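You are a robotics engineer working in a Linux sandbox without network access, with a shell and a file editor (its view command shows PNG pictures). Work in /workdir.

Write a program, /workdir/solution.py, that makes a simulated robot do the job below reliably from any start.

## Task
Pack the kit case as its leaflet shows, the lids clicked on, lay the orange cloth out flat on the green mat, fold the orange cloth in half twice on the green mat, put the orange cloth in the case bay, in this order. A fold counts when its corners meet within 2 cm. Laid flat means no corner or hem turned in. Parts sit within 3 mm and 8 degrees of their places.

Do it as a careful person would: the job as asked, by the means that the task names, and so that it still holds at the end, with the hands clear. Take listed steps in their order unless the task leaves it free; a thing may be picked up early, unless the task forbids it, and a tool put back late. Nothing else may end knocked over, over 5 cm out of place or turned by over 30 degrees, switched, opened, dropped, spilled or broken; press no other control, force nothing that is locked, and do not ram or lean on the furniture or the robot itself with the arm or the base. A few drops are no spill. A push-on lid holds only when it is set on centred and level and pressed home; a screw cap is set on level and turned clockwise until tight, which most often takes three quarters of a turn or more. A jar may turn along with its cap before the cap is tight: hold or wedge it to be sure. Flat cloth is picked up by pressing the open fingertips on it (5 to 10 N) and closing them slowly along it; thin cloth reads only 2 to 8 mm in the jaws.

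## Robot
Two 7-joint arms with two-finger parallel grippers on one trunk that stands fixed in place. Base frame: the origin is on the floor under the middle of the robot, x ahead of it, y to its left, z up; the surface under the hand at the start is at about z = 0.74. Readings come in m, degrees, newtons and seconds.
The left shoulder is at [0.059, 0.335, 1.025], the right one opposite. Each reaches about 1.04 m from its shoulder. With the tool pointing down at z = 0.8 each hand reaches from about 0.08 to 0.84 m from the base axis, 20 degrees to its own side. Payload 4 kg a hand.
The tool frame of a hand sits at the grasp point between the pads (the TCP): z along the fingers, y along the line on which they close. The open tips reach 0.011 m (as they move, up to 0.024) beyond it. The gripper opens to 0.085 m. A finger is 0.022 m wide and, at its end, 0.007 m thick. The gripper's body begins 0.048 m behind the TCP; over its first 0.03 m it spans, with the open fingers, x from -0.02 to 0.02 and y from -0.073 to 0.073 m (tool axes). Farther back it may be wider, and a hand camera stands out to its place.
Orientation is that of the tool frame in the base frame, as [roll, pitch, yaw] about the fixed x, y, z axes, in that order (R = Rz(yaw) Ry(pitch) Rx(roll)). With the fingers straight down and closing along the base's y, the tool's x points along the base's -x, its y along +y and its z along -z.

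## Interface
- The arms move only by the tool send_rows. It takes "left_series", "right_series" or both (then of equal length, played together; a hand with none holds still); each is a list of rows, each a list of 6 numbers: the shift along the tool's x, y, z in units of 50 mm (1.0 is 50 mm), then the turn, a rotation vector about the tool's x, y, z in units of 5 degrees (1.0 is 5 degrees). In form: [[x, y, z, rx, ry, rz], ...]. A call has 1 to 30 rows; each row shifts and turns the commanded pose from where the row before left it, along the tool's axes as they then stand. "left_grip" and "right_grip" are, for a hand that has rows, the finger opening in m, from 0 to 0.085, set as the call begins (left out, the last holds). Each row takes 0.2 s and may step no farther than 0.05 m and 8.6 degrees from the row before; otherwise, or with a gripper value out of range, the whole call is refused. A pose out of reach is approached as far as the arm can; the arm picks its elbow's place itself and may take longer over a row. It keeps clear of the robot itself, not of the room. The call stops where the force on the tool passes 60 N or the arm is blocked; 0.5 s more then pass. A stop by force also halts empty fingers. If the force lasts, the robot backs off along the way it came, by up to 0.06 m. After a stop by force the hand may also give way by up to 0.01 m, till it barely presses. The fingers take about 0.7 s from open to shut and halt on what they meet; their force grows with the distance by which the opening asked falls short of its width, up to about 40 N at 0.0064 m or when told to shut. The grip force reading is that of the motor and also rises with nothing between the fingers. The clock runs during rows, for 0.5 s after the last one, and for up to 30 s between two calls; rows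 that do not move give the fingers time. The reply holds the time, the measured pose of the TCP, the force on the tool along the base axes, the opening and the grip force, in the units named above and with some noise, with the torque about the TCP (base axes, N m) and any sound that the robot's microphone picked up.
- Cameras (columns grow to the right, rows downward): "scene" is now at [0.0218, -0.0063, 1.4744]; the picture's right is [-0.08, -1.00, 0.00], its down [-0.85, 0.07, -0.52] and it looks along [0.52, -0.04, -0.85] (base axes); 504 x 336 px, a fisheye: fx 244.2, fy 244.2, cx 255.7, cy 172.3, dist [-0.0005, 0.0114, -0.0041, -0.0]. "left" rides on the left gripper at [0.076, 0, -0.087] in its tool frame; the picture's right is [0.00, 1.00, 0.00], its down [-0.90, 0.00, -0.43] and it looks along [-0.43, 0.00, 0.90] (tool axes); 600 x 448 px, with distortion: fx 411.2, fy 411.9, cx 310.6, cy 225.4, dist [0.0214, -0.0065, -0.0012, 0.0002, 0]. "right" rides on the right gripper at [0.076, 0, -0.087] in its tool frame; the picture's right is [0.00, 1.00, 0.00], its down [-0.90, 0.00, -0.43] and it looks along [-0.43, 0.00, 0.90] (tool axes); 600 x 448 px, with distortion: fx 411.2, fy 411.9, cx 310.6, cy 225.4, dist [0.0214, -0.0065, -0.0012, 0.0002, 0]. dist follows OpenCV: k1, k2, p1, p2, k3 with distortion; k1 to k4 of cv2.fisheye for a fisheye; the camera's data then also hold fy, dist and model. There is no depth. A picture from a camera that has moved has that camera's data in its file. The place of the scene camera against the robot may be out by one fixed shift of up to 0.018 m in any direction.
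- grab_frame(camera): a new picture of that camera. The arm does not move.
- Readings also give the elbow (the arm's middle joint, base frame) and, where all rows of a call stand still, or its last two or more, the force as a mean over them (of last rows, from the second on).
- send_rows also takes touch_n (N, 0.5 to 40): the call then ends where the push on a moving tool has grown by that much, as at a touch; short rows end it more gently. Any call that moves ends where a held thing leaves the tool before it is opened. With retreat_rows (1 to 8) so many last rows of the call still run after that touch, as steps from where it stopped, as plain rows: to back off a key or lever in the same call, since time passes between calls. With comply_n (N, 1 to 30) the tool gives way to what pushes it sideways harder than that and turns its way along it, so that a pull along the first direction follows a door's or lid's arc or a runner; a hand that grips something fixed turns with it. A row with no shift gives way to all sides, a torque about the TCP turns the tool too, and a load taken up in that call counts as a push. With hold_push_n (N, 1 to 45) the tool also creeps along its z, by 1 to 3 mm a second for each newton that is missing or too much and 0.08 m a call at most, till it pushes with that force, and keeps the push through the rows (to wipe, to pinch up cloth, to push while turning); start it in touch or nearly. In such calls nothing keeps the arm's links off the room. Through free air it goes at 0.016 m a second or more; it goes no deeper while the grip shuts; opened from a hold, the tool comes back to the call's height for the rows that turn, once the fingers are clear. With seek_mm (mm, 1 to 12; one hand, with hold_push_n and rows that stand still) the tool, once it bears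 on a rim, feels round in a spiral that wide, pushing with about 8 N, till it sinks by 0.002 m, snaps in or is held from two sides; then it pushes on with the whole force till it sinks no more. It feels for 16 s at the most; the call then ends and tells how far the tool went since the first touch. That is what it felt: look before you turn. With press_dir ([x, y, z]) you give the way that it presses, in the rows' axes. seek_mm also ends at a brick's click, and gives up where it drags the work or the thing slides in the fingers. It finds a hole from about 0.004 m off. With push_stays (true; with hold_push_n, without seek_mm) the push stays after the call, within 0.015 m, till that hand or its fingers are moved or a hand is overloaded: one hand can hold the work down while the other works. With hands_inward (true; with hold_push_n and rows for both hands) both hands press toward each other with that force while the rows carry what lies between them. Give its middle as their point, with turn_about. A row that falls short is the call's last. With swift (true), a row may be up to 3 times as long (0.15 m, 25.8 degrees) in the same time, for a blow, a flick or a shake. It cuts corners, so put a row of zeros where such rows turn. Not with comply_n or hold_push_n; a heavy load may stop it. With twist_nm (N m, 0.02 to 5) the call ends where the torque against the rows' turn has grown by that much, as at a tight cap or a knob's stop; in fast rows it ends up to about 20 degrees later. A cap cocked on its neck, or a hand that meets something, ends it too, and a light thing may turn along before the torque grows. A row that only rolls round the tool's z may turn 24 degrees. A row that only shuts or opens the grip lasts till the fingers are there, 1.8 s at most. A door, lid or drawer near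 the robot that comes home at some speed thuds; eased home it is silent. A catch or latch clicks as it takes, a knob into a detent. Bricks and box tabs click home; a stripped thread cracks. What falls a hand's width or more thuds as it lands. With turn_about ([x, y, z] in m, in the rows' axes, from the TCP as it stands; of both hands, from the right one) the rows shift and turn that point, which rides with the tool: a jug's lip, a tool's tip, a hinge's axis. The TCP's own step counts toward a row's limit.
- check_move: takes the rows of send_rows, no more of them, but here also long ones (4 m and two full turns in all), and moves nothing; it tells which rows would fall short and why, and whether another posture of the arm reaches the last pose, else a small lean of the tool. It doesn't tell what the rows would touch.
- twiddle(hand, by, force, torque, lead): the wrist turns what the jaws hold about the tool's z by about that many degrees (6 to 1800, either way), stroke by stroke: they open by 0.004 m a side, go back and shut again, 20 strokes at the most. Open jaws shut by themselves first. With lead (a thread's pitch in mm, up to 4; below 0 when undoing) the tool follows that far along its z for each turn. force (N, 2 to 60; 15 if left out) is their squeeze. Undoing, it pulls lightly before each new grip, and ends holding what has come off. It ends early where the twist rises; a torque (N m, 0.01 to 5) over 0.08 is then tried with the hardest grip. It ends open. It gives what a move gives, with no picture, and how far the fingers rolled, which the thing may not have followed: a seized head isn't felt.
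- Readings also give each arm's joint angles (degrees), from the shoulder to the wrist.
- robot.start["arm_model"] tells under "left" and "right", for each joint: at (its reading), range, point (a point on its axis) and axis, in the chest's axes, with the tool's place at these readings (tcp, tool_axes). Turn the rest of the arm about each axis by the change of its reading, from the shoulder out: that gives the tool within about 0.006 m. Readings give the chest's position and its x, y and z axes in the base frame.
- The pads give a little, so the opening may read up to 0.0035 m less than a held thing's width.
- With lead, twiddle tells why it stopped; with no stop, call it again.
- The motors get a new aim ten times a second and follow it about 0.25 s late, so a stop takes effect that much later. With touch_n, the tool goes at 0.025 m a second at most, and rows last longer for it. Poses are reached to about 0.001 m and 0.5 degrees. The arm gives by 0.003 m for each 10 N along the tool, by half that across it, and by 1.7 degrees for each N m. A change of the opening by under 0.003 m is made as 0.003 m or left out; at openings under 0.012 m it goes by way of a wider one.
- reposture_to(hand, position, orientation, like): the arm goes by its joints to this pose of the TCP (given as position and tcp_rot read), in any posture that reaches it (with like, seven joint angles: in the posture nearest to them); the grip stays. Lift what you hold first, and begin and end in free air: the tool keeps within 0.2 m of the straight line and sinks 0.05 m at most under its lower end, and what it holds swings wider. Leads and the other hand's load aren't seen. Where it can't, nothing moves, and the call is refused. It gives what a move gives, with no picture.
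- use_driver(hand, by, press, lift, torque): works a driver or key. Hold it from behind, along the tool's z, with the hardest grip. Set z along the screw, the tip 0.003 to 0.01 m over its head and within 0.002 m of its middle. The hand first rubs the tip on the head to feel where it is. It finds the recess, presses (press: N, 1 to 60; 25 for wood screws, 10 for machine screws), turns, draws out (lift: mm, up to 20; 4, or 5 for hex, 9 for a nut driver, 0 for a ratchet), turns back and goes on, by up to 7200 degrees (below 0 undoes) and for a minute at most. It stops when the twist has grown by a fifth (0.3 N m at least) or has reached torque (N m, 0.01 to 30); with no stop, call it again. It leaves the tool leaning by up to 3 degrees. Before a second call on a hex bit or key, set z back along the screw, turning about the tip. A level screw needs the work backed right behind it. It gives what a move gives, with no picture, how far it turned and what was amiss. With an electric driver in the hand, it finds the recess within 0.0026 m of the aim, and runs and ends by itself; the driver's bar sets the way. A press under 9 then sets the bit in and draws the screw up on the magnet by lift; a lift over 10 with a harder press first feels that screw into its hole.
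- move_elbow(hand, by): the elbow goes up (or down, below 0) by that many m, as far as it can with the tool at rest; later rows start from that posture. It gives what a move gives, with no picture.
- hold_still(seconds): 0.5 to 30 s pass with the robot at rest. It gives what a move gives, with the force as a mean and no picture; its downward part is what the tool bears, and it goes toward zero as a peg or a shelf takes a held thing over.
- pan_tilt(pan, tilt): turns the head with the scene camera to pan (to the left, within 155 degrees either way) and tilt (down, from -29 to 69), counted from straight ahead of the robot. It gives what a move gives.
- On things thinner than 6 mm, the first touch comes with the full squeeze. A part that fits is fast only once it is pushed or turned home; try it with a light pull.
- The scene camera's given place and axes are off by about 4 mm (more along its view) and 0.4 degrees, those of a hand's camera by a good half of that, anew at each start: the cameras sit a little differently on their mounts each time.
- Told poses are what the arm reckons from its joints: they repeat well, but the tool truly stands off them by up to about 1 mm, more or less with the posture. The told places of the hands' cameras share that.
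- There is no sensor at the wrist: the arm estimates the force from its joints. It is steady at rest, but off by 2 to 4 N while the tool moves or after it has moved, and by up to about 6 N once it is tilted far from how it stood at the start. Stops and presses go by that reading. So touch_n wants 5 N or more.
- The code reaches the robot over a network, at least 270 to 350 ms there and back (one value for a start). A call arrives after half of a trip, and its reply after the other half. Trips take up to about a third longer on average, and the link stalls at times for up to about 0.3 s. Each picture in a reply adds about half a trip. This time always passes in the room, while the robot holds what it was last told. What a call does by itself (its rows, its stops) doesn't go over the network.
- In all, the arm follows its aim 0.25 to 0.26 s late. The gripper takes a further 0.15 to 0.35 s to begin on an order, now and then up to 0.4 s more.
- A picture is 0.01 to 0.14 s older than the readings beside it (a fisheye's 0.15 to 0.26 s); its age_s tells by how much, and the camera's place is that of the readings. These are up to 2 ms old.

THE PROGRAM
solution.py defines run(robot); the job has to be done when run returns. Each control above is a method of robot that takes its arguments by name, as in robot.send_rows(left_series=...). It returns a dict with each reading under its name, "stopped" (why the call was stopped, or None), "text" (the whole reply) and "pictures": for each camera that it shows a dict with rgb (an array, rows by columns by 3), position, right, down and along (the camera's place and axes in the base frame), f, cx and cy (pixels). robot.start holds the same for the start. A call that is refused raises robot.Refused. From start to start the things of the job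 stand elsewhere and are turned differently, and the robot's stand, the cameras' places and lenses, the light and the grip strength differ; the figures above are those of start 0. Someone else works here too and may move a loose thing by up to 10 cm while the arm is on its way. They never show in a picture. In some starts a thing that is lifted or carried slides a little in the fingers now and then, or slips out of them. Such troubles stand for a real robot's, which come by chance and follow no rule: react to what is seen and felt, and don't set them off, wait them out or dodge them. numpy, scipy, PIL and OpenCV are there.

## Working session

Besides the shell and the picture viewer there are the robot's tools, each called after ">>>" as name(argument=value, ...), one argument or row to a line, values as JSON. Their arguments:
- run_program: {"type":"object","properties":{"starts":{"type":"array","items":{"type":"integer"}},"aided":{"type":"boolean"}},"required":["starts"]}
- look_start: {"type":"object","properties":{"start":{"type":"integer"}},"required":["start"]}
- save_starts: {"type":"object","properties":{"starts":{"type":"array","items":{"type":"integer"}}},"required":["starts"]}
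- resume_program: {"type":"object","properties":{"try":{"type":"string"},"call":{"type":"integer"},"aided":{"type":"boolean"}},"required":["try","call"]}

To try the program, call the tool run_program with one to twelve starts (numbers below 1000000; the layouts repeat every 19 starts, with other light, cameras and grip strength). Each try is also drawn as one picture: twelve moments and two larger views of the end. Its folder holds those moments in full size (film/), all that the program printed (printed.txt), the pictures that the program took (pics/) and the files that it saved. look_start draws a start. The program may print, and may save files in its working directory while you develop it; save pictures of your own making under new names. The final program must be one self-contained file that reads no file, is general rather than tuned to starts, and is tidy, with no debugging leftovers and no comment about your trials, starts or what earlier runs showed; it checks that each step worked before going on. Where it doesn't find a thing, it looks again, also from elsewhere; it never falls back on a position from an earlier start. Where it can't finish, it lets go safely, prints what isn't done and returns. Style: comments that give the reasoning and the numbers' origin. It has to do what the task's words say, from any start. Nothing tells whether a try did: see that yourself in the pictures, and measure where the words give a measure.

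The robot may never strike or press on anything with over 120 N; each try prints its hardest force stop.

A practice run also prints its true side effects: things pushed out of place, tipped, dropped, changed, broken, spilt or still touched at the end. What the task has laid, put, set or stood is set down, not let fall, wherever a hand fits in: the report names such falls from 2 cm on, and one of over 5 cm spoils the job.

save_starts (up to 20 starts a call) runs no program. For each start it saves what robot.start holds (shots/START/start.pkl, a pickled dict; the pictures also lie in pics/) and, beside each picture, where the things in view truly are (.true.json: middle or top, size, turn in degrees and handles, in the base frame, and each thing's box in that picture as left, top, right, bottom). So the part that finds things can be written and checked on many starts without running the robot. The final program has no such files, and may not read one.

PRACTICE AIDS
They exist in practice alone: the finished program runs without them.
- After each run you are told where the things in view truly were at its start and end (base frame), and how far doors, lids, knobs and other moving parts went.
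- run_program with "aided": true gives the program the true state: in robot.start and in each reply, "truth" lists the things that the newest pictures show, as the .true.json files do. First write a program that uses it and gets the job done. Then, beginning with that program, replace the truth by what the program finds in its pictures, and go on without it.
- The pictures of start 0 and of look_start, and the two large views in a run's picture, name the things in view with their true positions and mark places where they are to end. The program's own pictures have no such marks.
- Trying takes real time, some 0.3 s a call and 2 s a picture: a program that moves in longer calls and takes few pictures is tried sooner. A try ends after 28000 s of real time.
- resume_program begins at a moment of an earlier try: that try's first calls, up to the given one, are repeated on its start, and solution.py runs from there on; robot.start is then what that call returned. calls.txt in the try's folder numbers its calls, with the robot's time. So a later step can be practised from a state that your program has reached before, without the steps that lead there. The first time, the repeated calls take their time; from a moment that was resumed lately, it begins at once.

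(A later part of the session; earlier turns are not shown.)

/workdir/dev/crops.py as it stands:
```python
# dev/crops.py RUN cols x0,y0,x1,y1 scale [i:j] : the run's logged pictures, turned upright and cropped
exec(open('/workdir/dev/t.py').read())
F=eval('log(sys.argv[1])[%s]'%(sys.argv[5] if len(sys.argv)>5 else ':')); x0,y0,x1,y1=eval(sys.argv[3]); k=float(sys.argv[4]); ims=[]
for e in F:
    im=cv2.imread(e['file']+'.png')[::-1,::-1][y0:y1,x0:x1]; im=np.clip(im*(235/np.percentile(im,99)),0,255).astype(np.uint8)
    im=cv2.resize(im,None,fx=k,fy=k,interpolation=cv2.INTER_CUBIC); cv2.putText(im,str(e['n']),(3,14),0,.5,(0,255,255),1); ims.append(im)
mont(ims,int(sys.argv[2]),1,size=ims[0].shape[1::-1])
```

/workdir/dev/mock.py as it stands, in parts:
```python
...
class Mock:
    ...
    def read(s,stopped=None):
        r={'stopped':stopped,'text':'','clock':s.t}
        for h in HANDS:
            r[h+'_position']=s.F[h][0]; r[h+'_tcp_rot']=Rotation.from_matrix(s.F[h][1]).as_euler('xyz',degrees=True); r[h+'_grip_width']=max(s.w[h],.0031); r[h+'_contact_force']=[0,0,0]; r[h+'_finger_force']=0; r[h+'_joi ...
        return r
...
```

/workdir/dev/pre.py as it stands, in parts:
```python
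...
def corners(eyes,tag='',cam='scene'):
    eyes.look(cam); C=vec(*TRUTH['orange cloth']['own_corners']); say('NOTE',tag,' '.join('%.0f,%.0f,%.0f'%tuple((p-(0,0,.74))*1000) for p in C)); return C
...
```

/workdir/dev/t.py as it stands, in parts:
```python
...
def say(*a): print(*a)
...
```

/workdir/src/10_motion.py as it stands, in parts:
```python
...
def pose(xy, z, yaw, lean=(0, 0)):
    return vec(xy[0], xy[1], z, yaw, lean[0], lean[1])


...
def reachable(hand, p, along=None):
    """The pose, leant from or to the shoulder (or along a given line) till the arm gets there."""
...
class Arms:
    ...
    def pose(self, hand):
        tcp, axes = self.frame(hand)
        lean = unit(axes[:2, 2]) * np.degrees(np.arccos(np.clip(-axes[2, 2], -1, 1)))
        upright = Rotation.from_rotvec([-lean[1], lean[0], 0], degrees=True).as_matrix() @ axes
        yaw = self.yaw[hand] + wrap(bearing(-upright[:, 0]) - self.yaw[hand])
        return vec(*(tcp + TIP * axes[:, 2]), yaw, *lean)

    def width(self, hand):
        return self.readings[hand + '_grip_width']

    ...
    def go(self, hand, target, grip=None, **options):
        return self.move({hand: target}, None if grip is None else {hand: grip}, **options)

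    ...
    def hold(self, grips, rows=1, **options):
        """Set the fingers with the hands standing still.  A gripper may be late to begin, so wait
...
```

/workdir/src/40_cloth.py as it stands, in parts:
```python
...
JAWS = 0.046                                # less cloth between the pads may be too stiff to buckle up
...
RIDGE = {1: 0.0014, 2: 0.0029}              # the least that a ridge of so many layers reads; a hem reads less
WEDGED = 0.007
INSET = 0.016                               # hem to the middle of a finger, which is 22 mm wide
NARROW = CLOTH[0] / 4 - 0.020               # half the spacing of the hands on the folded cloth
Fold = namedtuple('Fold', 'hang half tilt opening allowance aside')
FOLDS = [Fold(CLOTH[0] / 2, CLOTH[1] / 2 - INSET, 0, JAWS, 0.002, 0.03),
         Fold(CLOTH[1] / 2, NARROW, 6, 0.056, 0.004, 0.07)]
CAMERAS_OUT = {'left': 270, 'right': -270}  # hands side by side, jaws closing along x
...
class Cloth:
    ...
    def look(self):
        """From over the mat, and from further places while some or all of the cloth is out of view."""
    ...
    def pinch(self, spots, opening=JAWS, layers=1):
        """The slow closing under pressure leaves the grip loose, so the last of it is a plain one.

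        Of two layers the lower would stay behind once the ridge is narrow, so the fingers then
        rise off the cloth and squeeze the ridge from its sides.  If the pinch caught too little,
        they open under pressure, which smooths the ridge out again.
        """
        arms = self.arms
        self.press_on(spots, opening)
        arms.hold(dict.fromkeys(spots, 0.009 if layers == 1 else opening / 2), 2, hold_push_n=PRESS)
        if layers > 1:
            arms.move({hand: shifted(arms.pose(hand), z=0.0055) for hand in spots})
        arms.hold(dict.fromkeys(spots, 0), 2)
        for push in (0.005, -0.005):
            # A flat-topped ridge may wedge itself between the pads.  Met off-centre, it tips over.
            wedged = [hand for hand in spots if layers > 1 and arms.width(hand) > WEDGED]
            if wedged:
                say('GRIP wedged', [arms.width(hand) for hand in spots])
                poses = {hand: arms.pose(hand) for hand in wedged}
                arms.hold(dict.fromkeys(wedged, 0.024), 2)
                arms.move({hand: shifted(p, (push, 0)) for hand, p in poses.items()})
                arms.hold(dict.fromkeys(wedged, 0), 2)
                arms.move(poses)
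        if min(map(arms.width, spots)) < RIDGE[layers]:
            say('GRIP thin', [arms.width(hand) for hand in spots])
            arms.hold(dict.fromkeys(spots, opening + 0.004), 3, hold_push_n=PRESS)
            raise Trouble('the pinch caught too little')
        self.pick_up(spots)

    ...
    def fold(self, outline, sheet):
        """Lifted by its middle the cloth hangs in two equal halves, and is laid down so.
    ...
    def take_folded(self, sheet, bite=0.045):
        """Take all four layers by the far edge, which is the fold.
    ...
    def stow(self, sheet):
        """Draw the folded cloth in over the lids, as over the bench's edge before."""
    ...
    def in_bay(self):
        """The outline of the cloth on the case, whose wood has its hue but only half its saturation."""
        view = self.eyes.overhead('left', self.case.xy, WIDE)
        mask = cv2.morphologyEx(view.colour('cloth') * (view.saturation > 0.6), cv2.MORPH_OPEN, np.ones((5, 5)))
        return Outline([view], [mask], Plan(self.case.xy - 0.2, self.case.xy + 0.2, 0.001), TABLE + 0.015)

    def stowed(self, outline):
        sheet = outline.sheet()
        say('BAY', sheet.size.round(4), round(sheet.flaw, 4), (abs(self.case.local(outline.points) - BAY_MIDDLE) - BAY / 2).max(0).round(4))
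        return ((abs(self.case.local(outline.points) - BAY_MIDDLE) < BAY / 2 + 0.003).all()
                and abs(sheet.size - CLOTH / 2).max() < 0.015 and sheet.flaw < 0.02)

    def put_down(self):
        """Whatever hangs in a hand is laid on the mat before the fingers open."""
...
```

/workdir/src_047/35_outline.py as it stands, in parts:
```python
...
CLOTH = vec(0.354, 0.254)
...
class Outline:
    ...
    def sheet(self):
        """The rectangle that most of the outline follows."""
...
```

View /workdir/v/a.png

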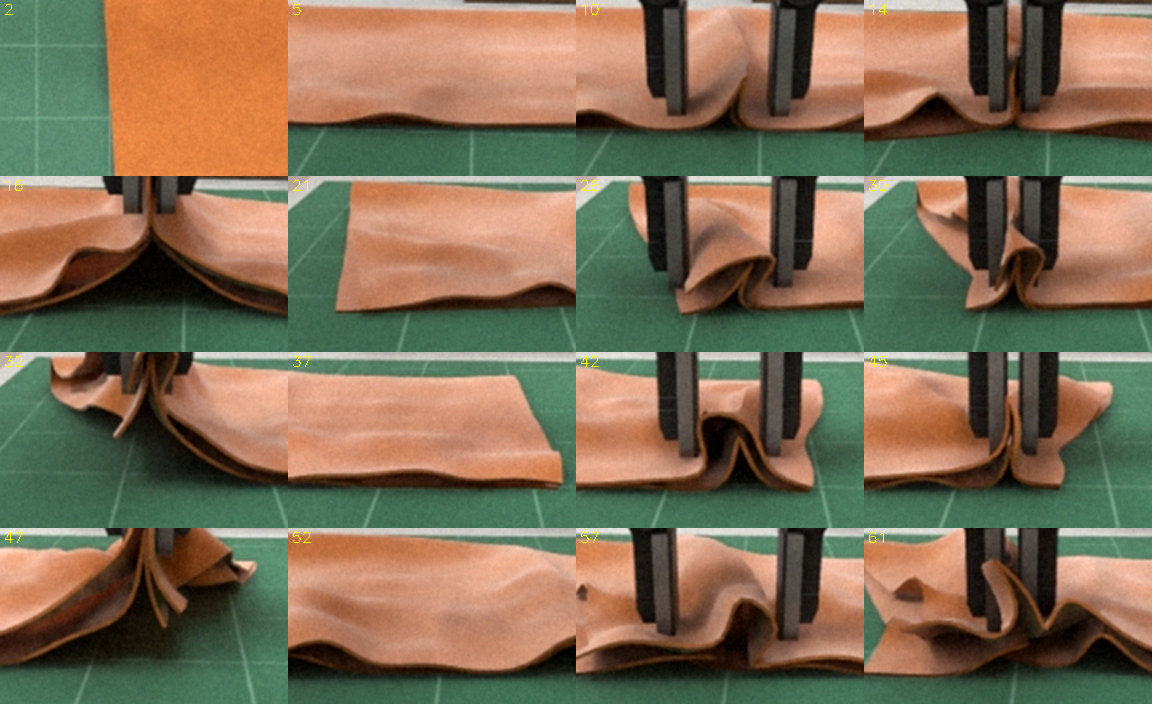

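```bash
cd /workdir; for d in runs/042_start* runs/047_start*; do echo -n "$d: "; grep -A3 -E '^SHEET 0\.(49|50|51|52)' $d/log.txt | grep -E 'GRIP' | head -4 | tr '\n' ' '; echo; done; grep -n "opening\|0\.05\b" src_042/40_cloth.py | head -20; python dev/off.py 048; python dev/off.py 049; python dev/off.py 047 | cut -c1-150; cat dev/off.py; cat dev/hook.py; cat dev/mk.py
```

```text
runs/042_start57: 
runs/042_start58: 
runs/042_start60: 
runs/042_start61: 
runs/042_start62: 
runs/042_start63: 
runs/042_start65: 
runs/042_start67: 
runs/042_start68: 
runs/042_start69: 
runs/042_start71: 
runs/042_start73: 
runs/047_start78: 
runs/047_start81: 
runs/047_start82: 
runs/047_start83: 
runs/047_start84: 
runs/047_start85: 
runs/047_start86: 
runs/047_start87: 
runs/047_start89: 
runs/047_start91: 
runs/047_start93: 
runs/047_start94: 
65:    def press_on(self, spots, opening):
67:                       dict.fromkeys(spots, opening), speed=0.12)
72:        self.arms.move({hand: shifted(self.arms.pose(hand), z=0.015) for hand in hands}, speed=0.05)
81:    def pinch(self, spots, opening=JAWS):
83:        self.press_on(spots, opening)
88:    def pinch_across(self, xy, half, across, tilt=0, opening=JAWS, yaws=CAMERAS_OUT):
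92:                       dict.fromkeys(HANDS, opening), speed=0.24)
96:        self.pinch(spots, opening)
98:    def let_go(self, opening=0.03, onward=(0.01, 0), hands=HANDS):
100:        arms.hold(dict.fromkeys(hands, opening), 2)
225:            return value / (1 + (run / 0.28) ** 4) / (1 + (notch / 0.05) ** 2)
363:        end = vec(self.edge + 0.18, self.mat[1] + 0.05) + way * hang / 2
375:        self.pinch_across(sheet.xy + 0.003 * heading(across), half, across, tilt, 0.05)
391:        way, opening = heading(across - 90), 0.040
392:        xy = sheet.xy + way * (sheet.size[1] / 2 - 0.034 + opening / 2)
396:                  dict.fromkeys(HANDS, opening), speed=0.24)
398:        self.press_on(spots, opening)
400:        for width in np.linspace(opening, 0, 6)[1:]:
401:            arms.play({hand: [shifted(arms.pose(hand), -way * opening / 10)] for hand in HANDS},
048_start57 2 F1 size [259. 179.] flaw 4 0:(1,3,z2) 3:(3,1,z1) 1:(3,-0,z2) 2:(1,7,z1)
048_start57 13 F1 size [255. 177.] flaw 6 0:(1,2,z1) 3:(0,4,z1) 1:(5,-0,z2) 2:(1,5,z1)
048_start57 24 F1 size [256. 178.] flaw 6 0:(-1,2,z2) 3:(-2,3,z1) 1:(4,0,z2) 2:(1,5,z1)
048_start57 47 F2 size [182. 133.] flaw 7 0:(-0,9,z3) 3:(7,2,z4) 1:(5,14,z5) 2:(15,-3,z6)
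048_start57 80 F2 size [207. 150.] flaw 64 0:(85,-14,z3) 3:(91,61,z1) 1:(101,15,z5) 2:(-32,62,z-10)
049_start87 40 F1 size [259. 177.] flaw 9 0:(-1,3,z1) 3:(5,4,z1) 1:(8,3,z1) 2:(-2,12,z1)
049_start87 51 F1 size [259. 178.] flaw 11 0:(-1,0,z1) 3:(5,1,z1) 1:(11,2,z1) 2:(0,10,z1)
049_start87 73 F2 size [178. 162.] flaw 36 0:(-4,36,z3) 3:(80,-29,z1) 1:(5,45,z3) 2:(83,-28,z2)
047_start78 353 F1 size [266. 180.] flaw 11 0:(-3,15,z1) 3:(10,0,z2) 1:(13,4,z1) 2:(2,6,z8)
047_start81 257 F1 size [259. 177.] flaw 6 0:(1,3,z7) 3:(4,2,z12) 1:(34,38,z1) 2:(3,6,z1)
047_start81 271 F1 size [254. 175.] flaw 7 0:(4,2,z7) 3:(5,1,z12) 1:(32,39,z1) 2:(8,3,z10)
047_start81 295 F2 size [177. 130.] flaw 5 0:(7,4,z31) 3:(9,9,z35) 1:(26,10,z19) 2:(-3,24,z1)
047_start81 322 BAY size [174. 126.] flaw 9 0:(0,19,z19) 3:(10,11,z19) 1:(0,15,z15) 2:(16,0,z1)
047_start82 163 F2 size [148. 131.] flaw 38 0:(45,-2,z1) 3:(-2,0,z1) 1:(8,-4,z2) 2:(40,6,z6)
047_start82 266 F1 size [258. 178.] flaw 3 0:(-1,10,z5) 3:(1,1,z2) 1:(4,4,z1) 2:(1,1,z3)
047_start82 288 F2 size [178. 130.] flaw 4 0:(3,-1,z6) 3:(1,1,z6) 1:(4,2,z1) 2:(-2,19,z1)
047_start82 312 BAY size [172. 130.] flaw 7 0:(0,11,z6) 3:(14,3,z6) 1:(1,12,z1) 2:(18,0,z1)
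047_start83 159 F2 size [167. 156.] flaw 54 0:(21,21,z1) 3:(15,26,z2) 1:(13,-10,z1) 2:(11,-26,z2)
047_start83 340 F1 size [258. 178.] flaw 9 0:(0,2,z2) 3:(3,4,z1) 1:(9,4,z1) 2:(-1,8,z2)
047_start83 354 F1 size [254. 176.] flaw 5 0:(-1,4,z2) 3:(0,4,z1) 1:(9,3,z2) 2:(0,5,z2)
047_start83 369 F1 size [256. 176.] flaw 4 0:(1,3,z2) 3:(-0,5,z1) 1:(10,2,z2) 2:(0,4,z2)
047_start83 391 F2 size [176. 129.] flaw 3 0:(-2,15,z1) 3:(4,4,z3) 1:(5,8,z7) 2:(2,1,z5)
047_start83 418 BAY size [170. 121.] flaw 6 1:(2,8,z7) 2:(0,2,z6) 3:(1,1,z4) 0:(1,0,z1)
047_start84 156 F2 size [162. 153.] flaw 32 0:(42,-15,z2) 3:(-7,46,z11) 1:(16,45,z1) 2:(17,43,z7)
047_start84 361 F1 size [260. 178.] flaw 5 0:(4,5,z1) 3:(2,2,z3) 1:(-0,5,z5) 2:(5,4,z6)
047_start84 376 F1 size [259. 176.] flaw 6 0:(7,0,z2) 3:(5,3,z3) 1:(-0,3,z4) 2:(8,4,z6)
047_start84 391 F1 size [260. 175.] flaw 6 0:(8,0,z2) 3:(5,3,z3) 1:(-2,4,z6) 2:(16,-2,z5)
047_start85 176 F2 size [172. 152.] flaw 48 0:(17,24,z1) 3:(44,-22,z2) 1:(27,-11,z2) 2:(-11,5,z1)
047_start85 301 F1 size [259. 179.] flaw 5 0:(8,13,z1) 3:(0,1,z1) 1:(-3,34,z1) 2:(2,2,z1)
047_start85 315 F1 size [258. 184.] flaw 8 0:(5,18,z1) 3:(-0,2,z1) 1:(-3,33,z1) 2:(9,-1,z1)
047_start85 330 F1 size [260. 184.] flaw 15 0:(7,18,z1) 3:(0,2,z1) 1:(-1,32,z1) 2:(14,-1,z1)
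047_start86 320 F1 size [257. 178.] flaw 4 0:(-2,8,z3) 3:(4,0,z2) 1:(7,7,z3) 2:(0,0,z2)
047_start86 335 F1 size [256. 177.] flaw 8 0:(-0,5,z3) 3:(17,-3,z1) 1:(5,8,z2) 2:(7,-3,z4)
047_start86 350 F1 size [255. 176.] flaw 9 0:(-0,3,z4) 3:(7,-0,z4) 1:(7,7,z2) 2:(9,-2,z3)
047_start86 372 F2 size [176. 129.] flaw 2 0:(1,-0,z7) 3:(2,5,z8) 1:(4,9,z1) 2:(-3,17,z1)
047_start86 396 BAY size [185. 154.] flaw 34 0:(4,129,z62) 1:(0,123,z47) 3:(33,20,z14) 2:(36,0,z1)
047_start87 281 F1 size [258. 174.] flaw 8 0:(1,60,z1) 3:(5,-2,z1) 1:(37,17,z3) 2:(3,3,z2)
047_start87 296 F1 size [255. 175.] flaw 8 0:(-0,61,z1) 3:(7,-1,z1) 1:(37,25,z3) 2:(4,4,z3)
047_start89 174 F2 size [156. 135.] flaw 41 0:(41,-3,z22) 3:(-2,9,z1) 1:(-7,49,z1) 2:(-2,47,z3)
047_start89 241 F2 size [188. 137.] flaw 30 0:(64,-2,z9) 3:(31,5,z1) 1:(82,58,z34) 2:(17,-12,z1)
047_start89 266 F2 size [185. 136.] flaw 27 0:(75,2,z5) 3:(24,7,z1) 1:(88,52,z35) 2:(13,-10,z1)
047_start91 290 F1 size [259. 178.] flaw 3 0:(5,3,z1) 3:(2,-0,z2) 1:(0,5,z1) 2:(-1,0,z3)
047_start91 311 F2 size [177. 128.] flaw 3 0:(0,2,z2) 3:(0,3,z4) 1:(4,2,z1) 2:(-2,14,z1)
047_start91 335 BAY size [172. 122.] flaw 3 3:(5,24,z9) 0:(0,0,z3) 1:(0,4,z2) 2:(3,1,z1)
047_start93 157 F2 size [197. 124.] flaw 27 0:(27,8,z2) 3:(67,-27,z2) 1:(17,-10,z2) 2:(-4,1,z1)
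047_start93 175 F2 size [209. 120.] flaw 30 0:(28,7,z1) 3:(77,-32,z2) 1:(19,-11,z2) 2:(0,4,z2)
047_start93 398 F1 size [260. 180.] flaw 7 0:(4,6,z6) 3:(4,6,z1) 1:(3,3,z5) 2:(-1,11,z1)
047_start93 419 F2 size [177. 130.] flaw 4 0:(6,2,z7) 3:(3,-1,z2) 1:(-3,23,z1) 2:(3,6,z1)
047_start93 446 BAY size [174. 125.] flaw 7 0:(13,4,z9) 3:(0,8,z7) 2:(0,9,z5) 1:(15,0,z1)
# dev/off.py RUNPREFIX.. : true corners of folded states in the frame of the seen rectangle (mm; from its corner at the hems)
exec(open('/workdir/dev/t.py').read())
for run in sorted(os.listdir('/workdir/runs')):
    if not any(run.startswith(a) for a in sys.argv[1:]): continue
    C=None;n=0
    for l in open(f'/workdir/runs/{run}/log.txt'):
        w=l.split()
        if not w: continue
        if w[0].isdigit(): n=int(w[0])
        if len(w)>3 and w[1]=='pic' and '[[' in l: C=np.array(eval(l[l.index('[['):l.index(']]')+2]))
        if w[0] in('SHEET','BAY') and C is not None:
            v=list(map(float,re.findall(r'-?\d+\.?\d*(?:e-?\d+)?',l)))
            if w[0]=='BAY':
                v+=[0,0,0]
                o=np.argsort(-C[:,2]); print(run,n,'BAY size',(vec(*v[:2])*1e3).round(),'flaw',round(v[2]*1e3),*[f'{i}:({(C[i,0]-C[:,0].min())*1e3:.0f},{(C[i,1]-C[:,1].min())*1e3:.0f},z{(C[i,2]-.746)*1e3:.0f})' for i in o]); continue
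            a,xy,yaw,size,flaw=v[0],vec(*v[1:3]),v[3],vec(*v[4:6]),v[6]
            if max(norm(C[0]-C[3]),norm(C[1]-C[2]))>.15 and a>.35 or not(.2<a<.3 and norm(C[0]-C[1])<.15 or .44<a<.58 and norm(C[0]-C[1])>.2) or norm(C[0]-C[3])>.15: continue
            L=turned(C[:,:2]-xy,-yaw); ins=(size/2-abs(L))*1e3
            print(run,n,'F2' if a<.35 else 'F1','size',(size*1e3).round(),'flaw',round(flaw*1e3),*[f'{i}:({ins[i,0]:.0f},{ins[i,1]:.0f},z{(C[i,2]-.74)*1e3:.0f})' for i in(0,3,1,2)])


# ---- development hook (never in the final program)
import time as _t
_out=open('log.txt','w',buffering=1); _t0=_t.time(); TRUTH={}; _n=[0]
_troubles=[0]; MAX_TROUBLES=7; MAX_REAL=3600
def say(*a):
    print(*a,file=_out)
    if a and a[0]=='TROUBLE':
        _troubles[0]+=1
        if _troubles[0]>=MAX_TROUBLES: raise SystemExit('too many troubles')
_KNOWN=['clock','chest position','chest axes','head pan, tilt']+[h+'_'+k for h in HANDS for k in['position','tcp_rot','contact_force','moment','grip_width','finger_force','joint angles','elbow','mean force']]+['stops so far']
import os as _os
_last=[None]
def _pic(): return max(_os.listdir('pics'))[:-4]
_call=Arms.call
def _logged(self,control,**a):
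    try: r=_call(self,control,**a)
    except Trouble as e: say('REFUSED',e); raise
    _n[0]+=1
    if _t.time()-_t0>MAX_REAL: say('END','real time up'); raise SystemExit('time')
    for t in r.get('truth',[]) or []:
        o=TRUTH.get(t['name']); TRUTH[t['name']]=t
        if 'tilt' in t and (not o or t['centre']!=o['centre'] and norm(vec(*t['centre'])-o['centre'])>.0015 or abs(t['tilt']-o['tilt'])>1) and any(k in t['name'] for k in('pot','pusher','kit case')): say('TRUTH',t['name'],t['centre'],'tilt',t['tilt'],'yaw',t['yaw'])
    if control=='grab_frame':
        t=TRUTH.get('orange cloth'); c=(t['own_corners'],t['lies_open'],t['top_z']) if t else (); say(_n[0],'pic',a['camera'],_pic(),*(c if c!=_last[0] else ())); _last[0]=c; return r
    extra=[l[:220] for l in r['text'].split('\n') if l.split(':')[0] not in _KNOWN and 'allow a turn' not in l]
    opt={k:v for k,v in a.items() if 'series' not in k and 'grip' not in k and k not in('position','orientation','like')}
    for h in HANDS:
        if h+'_series' in a or a.get('hand')==h:
            p=self.pose(h); say(_n[0],h[0],*['%.4f'%v for v in p[:3]],*['%.0f'%v for v in p[3:]],'F',*r[h+'_contact_force'],'w',r[h+'_grip_width'],r[h+'_finger_force'],'q',*[int(v) for v in r[h+'_joint angles']],'t',r['clock'],round(_t.time()-_t0),opt or '',extra or ''); extra=None
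    return r
Arms.call=_logged
# dev/mk.py RUN[,RUN..] ['body'] : solution.py that goes on with the cloth from a moment of one of the RUNs
exec(open('/workdir/dev/t.py').read())
open('/workdir/solution.py','w').write('build failed')
body=sys.argv[2] if len(sys.argv)>2 else 'c.finish()'
body=open(body).read().replace('\n','\n    ') if body.endswith('.py') else body
cache='/workdir/dev/fixes.json'; F=json.load(open(cache)) if os.path.exists(cache) else {}; D={}
for run_ in sys.argv[1].split(','):
    st=run_.split('start')[1]
    if st not in F: F[st]={h:runfix(run_,h).tolist() for h in HANDS}; json.dump(F,open(cache,'w'))
    D[st]=((layout(int(st))['kit case'][:2]-(.06,.365)).round(4).tolist(),F[st])
src=''.join(open(f).read() for f in sorted(glob.glob('/workdir/src/[0-8]*.py')))+open('/workdir/dev/hook.py').read()+open('/workdir/dev/pre.py').read()
src+=f'''
def run(robot):
    START=_os.getcwd().split('start')[-1]
    mat,fix={D}[START]
    arms,eyes,c=setup(robot,mat)
    for h,f in fix.items(): eyes.fix[h]=vec(*f)
    {body}
'''
compile(src,'s','exec'); open('/workdir/solution.py','w').write(src); print('built',list(D))
```

```bash
cd /workdir && python - <<'E'
import glob,re
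for d in sorted(glob.glob('runs/042_start*')+glob.glob('runs/047_start*')):
    out=[];last=None
    for l in open(d+'/log.txt'):
        if l.startswith('SHEET'):
            v=list(map(float,re.findall(r'-?\d+\.?\d*(?:e-?\d+)?',l))); last=v
        if l.startswith('GRIP') and last and .48<last[0]<.54 and .25<last[4]<.27 and last[6]<.016: out.append(l[5:].strip()); 
    print(d,out[:6])
E
grep -E '^[0-9]+ [lr] ' runs/051_start57/log.txt | cut -c1-150 | sed -n 3,34p
```

```text
runs/042_start57 ['[0.0033, 0.003]']
runs/042_start58 ['[0.0036, 0.0052]']
runs/042_start60 ['[0.0035, 0.0035]']
runs/042_start61 ['[0.0022, 0.0048]']
runs/042_start62 []
runs/042_start63 ['[0.002, 0.0032]']
runs/042_start65 ['[0.0031, 0.0031]']
runs/042_start67 []
runs/042_start68 ['[0.0028, 0.0036]']
runs/042_start69 ['[0.0032, 0.0024]']
runs/042_start71 ['[0.0031, 0.0031]']
runs/042_start73 ['[0.0032, 0.0026]']
runs/047_start78 []
runs/047_start81 ['thin [0.0023, 0.0023]', '[0.004, 0.0036]']
runs/047_start82 ['[0.0035, 0.0033]']
runs/047_start83 ['thin [0.0025, 0.0025]', 'thin [0.0036, 0.0025]', '[0.0039, 0.0028]']
runs/047_start84 ['thin [0.0024, 0.0032]', 'thin [0.0041, 0.0024]', '[0.0036, 0.0027]']
runs/047_start85 ['thin [0.0028, 0.0024]', 'thin [0.0024, 0.0024]', '[0.0036, 0.0024]']
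runs/047_start86 ['thin [0.0039, 0.0025]', 'thin [0.0059, 0.0025]', '[0.0039, 0.0031]']
runs/047_start87 ['thin [0.0028, 0.0024]', '[0.0035, 0.0024]']
runs/047_start89 []
runs/047_start91 ['[0.0029, 0.004]']
runs/047_start93 ['[0.0035, 0.0031]']
runs/047_start94 []
3 l 0.4589 -0.0465 0.8884 274 1 -5 F -0.2 0.9 1.2 w 0.0562 0.0 q 40 35 -1 81 -3 58 -133 t 625.0 12  
3 r 0.4713 -0.2532 0.8890 -266 -0 6 F 0.9 0.8 1.2 w 0.0559 0.0 q 6 23 1 104 -8 52 -86 t 625.0 12  
4 l 0.4615 -0.0824 0.8014 274 0 -6 F -0.3 0.0 0.7 w 0.0562 0.1 q 41 45 -2 82 -3 48 -134 t 627.2 15  
4 r 0.4692 -0.2184 0.8006 -266 -1 6 F 1.0 -1.1 -0.3 w 0.0559 0.1 q 10 32 0 109 -10 38 -88 t 627.2 15  
5 l 0.4597 -0.0809 0.7593 274 0 -6 F -0.8 1.1 2.1 w 0.0562 0.0 q 42 48 -1 83 -3 43 -134 t 628.6 17  
5 r 0.4692 -0.2180 0.7604 -266 -0 6 F 1.5 -0.2 0.1 w 0.0559 0.0 q 9 37 -1 111 -10 31 -88 t 628.6 17  
6 l 0.4603 -0.0816 0.7381 274 0 -6 F -2.3 1.4 3.5 w 0.0562 0.7 q 42 50 -1 84 -4 40 -134 t 630.7 24 {'touch_n': 5} ["stopped in row 6 (left hand): the 
7 r 0.4696 -0.2175 0.7394 -266 -0 6 F 0.0 -0.1 2.7 w 0.0562 0.2 q 9 39 -1 111 -10 28 -87 t 632.9 34 {'touch_n': 5} ["stopped in row 7 (right hand): th
8 l 0.4614 -0.0826 0.7378 274 0 -6 F -3.0 2.8 8.7 w 0.057 2.1 q 42 50 -1 83 -4 40 -134 t 634.3 42 {'hold_push_n': 9} 
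8 r 0.4700 -0.2175 0.7388 -266 -0 6 F -1.2 -0.6 9.7 w 0.057 1.5 q 9 40 -1 111 -10 27 -87 t 634.3 42 {'hold_push_n': 9} 
9 l 0.4612 -0.0842 0.7423 274 1 -6 F -0.5 -0.5 9.3 w 0.0281 1.4 q 42 50 -1 84 -4 40 -133 t 637.0 58 {'hold_push_n': 9} 
9 r 0.4710 -0.2177 0.7427 -266 -0 6 F 0.7 -0.2 7.8 w 0.0281 1.3 q 9 39 -1 111 -10 28 -87 t 637.0 58 {'hold_push_n': 9} 
10 l 0.4603 -0.0820 0.7423 274 0 -6 F -0.4 0.7 2.8 w 0.0278 0.2 q 42 50 -1 84 -4 41 -133 t 638.8 68  
10 r 0.4693 -0.2182 0.7440 -266 -1 6 F 0.3 0.0 -0.2 w 0.0278 0.0 q 9 39 -1 111 -10 29 -87 t 638.8 68  
11 l 0.4599 -0.0825 0.7433 274 0 -6 F 0.3 0.1 5.3 w 0.0096 41.0 q 42 50 -1 83 -4 41 -133 t 641.7 83  
11 r 0.4694 -0.2187 0.7444 -266 -0 6 F 0.4 0.6 0.5 w 0.0104 40.8 q 9 39 -1 111 -10 29 -87 t 641.7 83  
12 l 0.4597 -0.0825 0.7436 274 0 -6 F 0.9 0.4 1.2 w 0.0244 0.1 q 42 50 -1 83 -4 41 -133 t 643.8 93  
12 r 0.4695 -0.2186 0.7445 -266 -0 6 F 0.5 0.0 -0.1 w 0.0237 0.0 q 9 39 -1 111 -10 29 -87 t 643.8 93  
13 l 0.4653 -0.0827 0.7425 274 0 -6 F -0.6 0.0 5.2 w 0.0244 0.4 q 41 50 -1 83 -4 42 -133 t 644.9 98  
13 r 0.4742 -0.2186 0.7438 -266 -0 6 F -1.0 0.6 0.4 w 0.0237 0.1 q 9 39 -1 110 -10 29 -87 t 644.9 98  
14 l 0.4660 -0.0824 0.7432 274 0 -6 F -0.1 -0.5 5.6 w 0.0089 43.1 q 41 50 -1 83 -4 41 -133 t 646.8 108  
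14 r 0.4746 -0.2184 0.7442 -266 -0 6 F -0.7 1.2 0.3 w 0.0104 43.0 q 9 39 -1 110 -10 29 -87 t 646.8 108  
15 l 0.4613 -0.0832 0.7433 274 0 -6 F 1.7 -0.8 5.6 w 0.0085 42.8 q 42 50 -1 84 -4 41 -133 t 647.8 114  
15 r 0.4693 -0.2183 0.7445 -266 -0 6 F 0.7 1.2 0.3 w 0.0104 42.6 q 9 39 -1 111 -10 28 -87 t 647.8 114  
16 l 0.4613 -0.0832 0.7441 274 0 -6 F 0.9 -0.2 0.9 w 0.0244 0.1 q 42 50 -1 83 -4 41 -133 t 650.3 127  
16 r 0.4691 -0.2184 0.7445 -266 -0 6 F 0.8 0.7 0.0 w 0.0237 0.1 q 9 39 -1 111 -10 29 -87 t 650.3 127  
17 l 0.4549 -0.0827 0.7422 274 1 -6 F 1.5 0.3 3.5 w 0.0244 0.5 q 43 49 -1 85 -4 40 -134 t 651.3 131  
17 r 0.4645 -0.2185 0.7444 -266 -0 6 F 1.5 1.0 -0.3 w 0.0237 0.1 q 9 38 -1 112 -10 28 -87 t 651.3 131  
18 l 0.4544 -0.0830 0.7427 274 1 -6 F -0.2 0.6 4.0 w 0.0096 40.2 q 43 49 -1 85 -4 40 -134 t 654.0 146  
18 r 0.4644 -0.2186 0.7444 -266 -0 6 F 1.2 1.6 -0.2 w 0.0107 39.8 q 9 38 -1 112 -10 28 -87 t 654.0 146  
19 l 0.4602 -0.0834 0.7430 274 0 -6 F -1.8 0.4 4.7 w 0.0092 37.9 q 42 50 -1 83 -5 41 -133 t 655.1 151  
19 r 0.4696 -0.2184 0.7445 -266 -0 6 F 0.7 1.5 -0.2 w 0.0107 39.5 q 9 39 -1 111 -10 29 -87 t 655.1 151  
```

```bash
cd /workdir
python - <<'E'
import re
p='/workdir/src/40_cloth.py'; s=open(p).read()
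a=s.index("        for push in (0.005, -0.005):"); b=s.index("            arms.hold(dict.fromkeys(spots, opening + 0.004), 3")
s=s[:a]+"""        widths = [arms.width(hand) for hand in spots]
        if min(widths) < RIDGE[layers] or layers > 1 and max(widths) > WEDGED:
            say('GRIP bad', widths)
"""+s[b:]
s=s.replace("FOLDS = [Fold(CLOTH[0] / 2, CLOTH[1] / 2 - INSET, 0, JAWS, 0.002, 0.03),\n         Fold(CLOTH[1] / 2, NARROW, 6, 0.056, 0.004, 0.07)]","FOLDS = [Fold(CLOTH[0] / 2, CLOTH[1] / 2 - INSET, 0, JAWS, 0.0, 0.03),\n         Fold(CLOTH[1] / 2, NARROW, 6, 0.070, 0.0, 0.07)]")
open(p,'w').write(s)
E
cat > dev/z7.py <<'E'
def state():
    o=c.look(); s=o.sheet(); say('SHEET', round(o.area / CLOTH.prod(), 3), s.xy.round(4), round(s.yaw, 1), s.size.round(4), round(s.flaw, 4)); return o,s
c.folds=1
o,s=state()
for opening in (.07,.082,.05):
    FOLDS[1]=FOLDS[1]._replace(opening=opening)
    try: c.fold(o,s)
    except Trouble as t: say('TROUBLE',t); c.put_down()
    o,s=state()
    if c.folds==2: break
if s.flaw>.02 or c.folds<2: return
def side(z=.778):
    far=s.xy+(s.size[1]/2-.03,-.089)
    arms.go('right',reachable('right',pose(far+(0,-.11),.86,-270,(0,40))))
    arms.go('right',reachable('right',pose(far+(0,-.085),z,-270,(0,40))))
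side(); eyes.look('right')
play=arms.play
def spy(paths,grips=None,**k):
    r=play(paths,grips,**k)
    if grips and .012<grips.get('left',0)<.04: eyes.look('right')
    return r
arms.play=spy; pu=c.pick_up
def pick(h): eyes.look('right'); pu(h); eyes.look('right')
c.pick_up=pick; c.take_folded(s); arms.play=play; c.pick_up=pu
far=s.xy+(s.size[1]/2-.03,-.089)
arms.go('right',reachable('right',pose(far+(0,-.16),.86,-270,(0,55)))); corners(eyes,'hang','right')
c.take_folded=lambda s:None
c.stow(s); c.stowed(c.in_bay())
E
python dev/mk.py 042_start57 dev/z7.py; grep -n PACKER src/*.py | head -3; cat dev/pre.py
```

```text
built ['57']
src/30_kit.py:3:PACKER = 'left'                             # the case stands on this hand's side
src/30_kit.py:35:            view = self.eyes.overhead(PACKER, self.case.xy + shift)
src/30_kit.py:49:        views += [self.eyes.overhead(PACKER, self.case.xy + vec(-0.18, y), WIDE) for y in (0.09, -0.11, -0.31)]
def setup(robot,mat,fix=None):
    arms=Arms(robot); eyes=Eyes(arms); arms.yaw={h:180.*SIDE[h] for h in HANDS}
    for h in HANDS: arms.yaw[h]=arms.pose(h)[3]
    if fix is not None: eyes.fix['right']=vec(*fix)
    return arms,eyes,Cloth(arms,eyes,vec(*mat),Case(vec(*mat)+(.06,.365),0))
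def corners(eyes,tag='',cam='scene'):
    eyes.look(cam); C=vec(*TRUTH['orange cloth']['own_corners']); say('NOTE',tag,' '.join('%.0f,%.0f,%.0f'%tuple((p-(0,0,.74))*1000) for p in C)); return C
FIX20=[-0.00016589,0.00169048,0.00128623,-0.00177518,0.00647707,0.00168987]
```

>>> resume_program(
  try="042_start57",
  call=292,
  aided=true,
)

```text
start 57: the program ran to its end; ended at 731 s after 58 calls; force stops 0; side effects: none; picture: runs/052_start57/film.png
truly, at the start (base frame, m): red parts pot middle [0.435, 0.073, 0.761], turned -96.0 degrees; yellow parts pot middle [0.439, 0.249, 0.761], turned -89.0 degrees; blue parts pot middle [0.419, 0.152, 0.761], turned -117.0 degrees; dark pusher middle [0.341, 0.055, 0.768], turned -179.0 degrees; red pot lid middle [0.346, 0.214, 0.748], turned 1.0 degrees; yellow pot lid middle [0.42, -0.093, 0.748], turned -145.0 degrees; blue pot lid middle [0.358, 0.3, 0.748], turned 106.0 degrees; orange cloth middle [0.657, -0.2, 0.758], its own corners [[0.542, -0.182, 0.741], [0.614, -0.3, 0.741], [0.774, -0.268, 0.741], [0.694, -0.141, 0.741]], 33% lying open; green mat top [0.535, -0.215, 0.74], turned -90.0 degrees; case bay top [0.621, 0.15, 0.746], turned -90.0 degrees; kit case middle [0.595, 0.15, 0.755], turned -90.0 degrees; black lock pack middle [0.495, 0.42, 0.748], turned -86.0 degrees; red lock pack middle [0.605, 0.42, 0.748], turned -93.0 degrees
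truly, at the end (base frame, m): red parts pot middle [0.506, 0.233, 0.767], turned -164.0 degrees; yellow parts pot middle [0.506, 0.174, 0.767], turned 169.0 degrees; blue parts pot middle [0.506, 0.113, 0.767], turned -176.0 degrees; dark pusher middle [0.506, 0.058, 0.774], turned -179.0 degrees; red pot lid middle [0.506, 0.233, 0.79], turned 1.0 degrees; yellow pot lid middle [0.506, 0.174, 0.79], turned -147.0 degrees; blue pot lid middle [0.506, 0.113, 0.79], turned 106.0 degrees; orange cloth middle [0.629, 0.151, 0.756], its own corners [[0.57, 0.072, 0.747], [0.567, 0.078, 0.76], [0.544, 0.101, 0.749], [0.577, 0.072, 0.76]], 24% lying open; green mat top [0.535, -0.215, 0.74], turned -90.0 degrees; case bay top [0.621, 0.149, 0.746], turned -90.0 degrees; kit case middle [0.595, 0.149, 0.755], turned -90.0 degrees; clear case lid middle [0.65, -0.572, 0.751], turned -90.0 degrees; red lock pack middle [0.605, 0.42, 0.748], turned -93.0 degrees; black lock pack middle [0.495, 0.42, 0.748], turned -86.0 degrees; kit leaflet middle [0.912, 0.022, 0.873], turned -83.0 degrees
truly, parts that move: brown mailer right inner wall turns from 90 (shut) to 0 (open) degrees: 0 at the start, 0 to 0 on the way, 0 at the end; brown mailer right front ear turns from 90 (shut) to 0 (open) degrees: -0 at the start, -0 to -0 on the way, -0 at the end; brown mailer right outer wall turns from 90 (shut) to 0 (open) degrees: -0 at the start, -0 to -0 on the way, -0 at the end
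```

```bash
cd /workdir; python dev/off.py 052; grep -E '^(GRIP|TROUBLE|SHEET|NOTE|BAY)' runs/052_start57/log.txt | cut -c1-200; grep ' pic ' runs/052_start57/log.txt | cut -c1-200;  python dev/crops.py 052_start57 3 120,80,460,290 1.25 1:
```

```text
052_start57 2 F1 size [259. 179.] flaw 4 0:(1,3,z2) 3:(3,1,z1) 1:(3,-0,z2) 2:(1,7,z1)
052_start57 27 F2 size [179. 141.] flaw 18 0:(-3,32,z4) 3:(-0,24,z5) 1:(3,18,z5) 2:(24,-14,z1)
052_start57 58 BAY size [171. 119.] flaw 17 1:(23,6,z14) 3:(33,0,z14) 2:(0,29,z3) 0:(26,0,z1)
SHEET 0.517 [ 0.4668 -0.1498] 3.5 [0.2594 0.179 ] 0.0043
GRIP [0.0048, 0.0037]
SHEET 0.276 [ 0.4069 -0.1447] 88.4 [0.1792 0.1411] 0.0175
GRIP [0.0037]
NOTE hang 447,-225,93 430,-218,109 423,-192,81 440,-219,105
BAY [0.1708 0.1193] 0.017 [-0.011 -0.017]
2 pic right 341_right [[0.601, -0.228, 0.742], [0.346, -0.247, 0.742], [0.343, -0.24, 0.741], [0.599, -0.23, 0.741]] 0.51 0.754
25 pic right 365_right [[0.366, -0.236, 0.744], [0.352, -0.23, 0.745], [0.321, -0.208, 0.741], [0.358, -0.233, 0.745]] 0.29 0.765
27 pic right 367_right
30 pic right 370_right
37 pic right 378_right [[0.368, -0.237, 0.743], [0.354, -0.231, 0.745], [0.325, -0.209, 0.741], [0.361, -0.234, 0.745]] 0.27 0.767
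39 pic right 380_right [[0.368, -0.237, 0.743], [0.354, -0.231, 0.745], [0.324, -0.209, 0.741], [0.361, -0.233, 0.744]] 0.25 0.77
43 pic right 384_right [[0.364, -0.234, 0.742], [0.351, -0.227, 0.744], [0.321, -0.204, 0.741], [0.357, -0.23, 0.744]] 0.23 0.778
45 pic right 386_right [[0.365, -0.233, 0.742], [0.354, -0.225, 0.744], [0.323, -0.203, 0.741], [0.359, -0.229, 0.744]] 0.23 0.782
48 pic right 389_right [[0.447, -0.225, 0.833], [0.43, -0.218, 0.849], [0.423, -0.192, 0.821], [0.44, -0.219, 0.845]] 0.12 0.96
58 pic left 400_left [[0.57, 0.072, 0.747], [0.567, 0.078, 0.76], [0.544, 0.101, 0.749], [0.577, 0.072, 0.76]] 0.24 0.784
```

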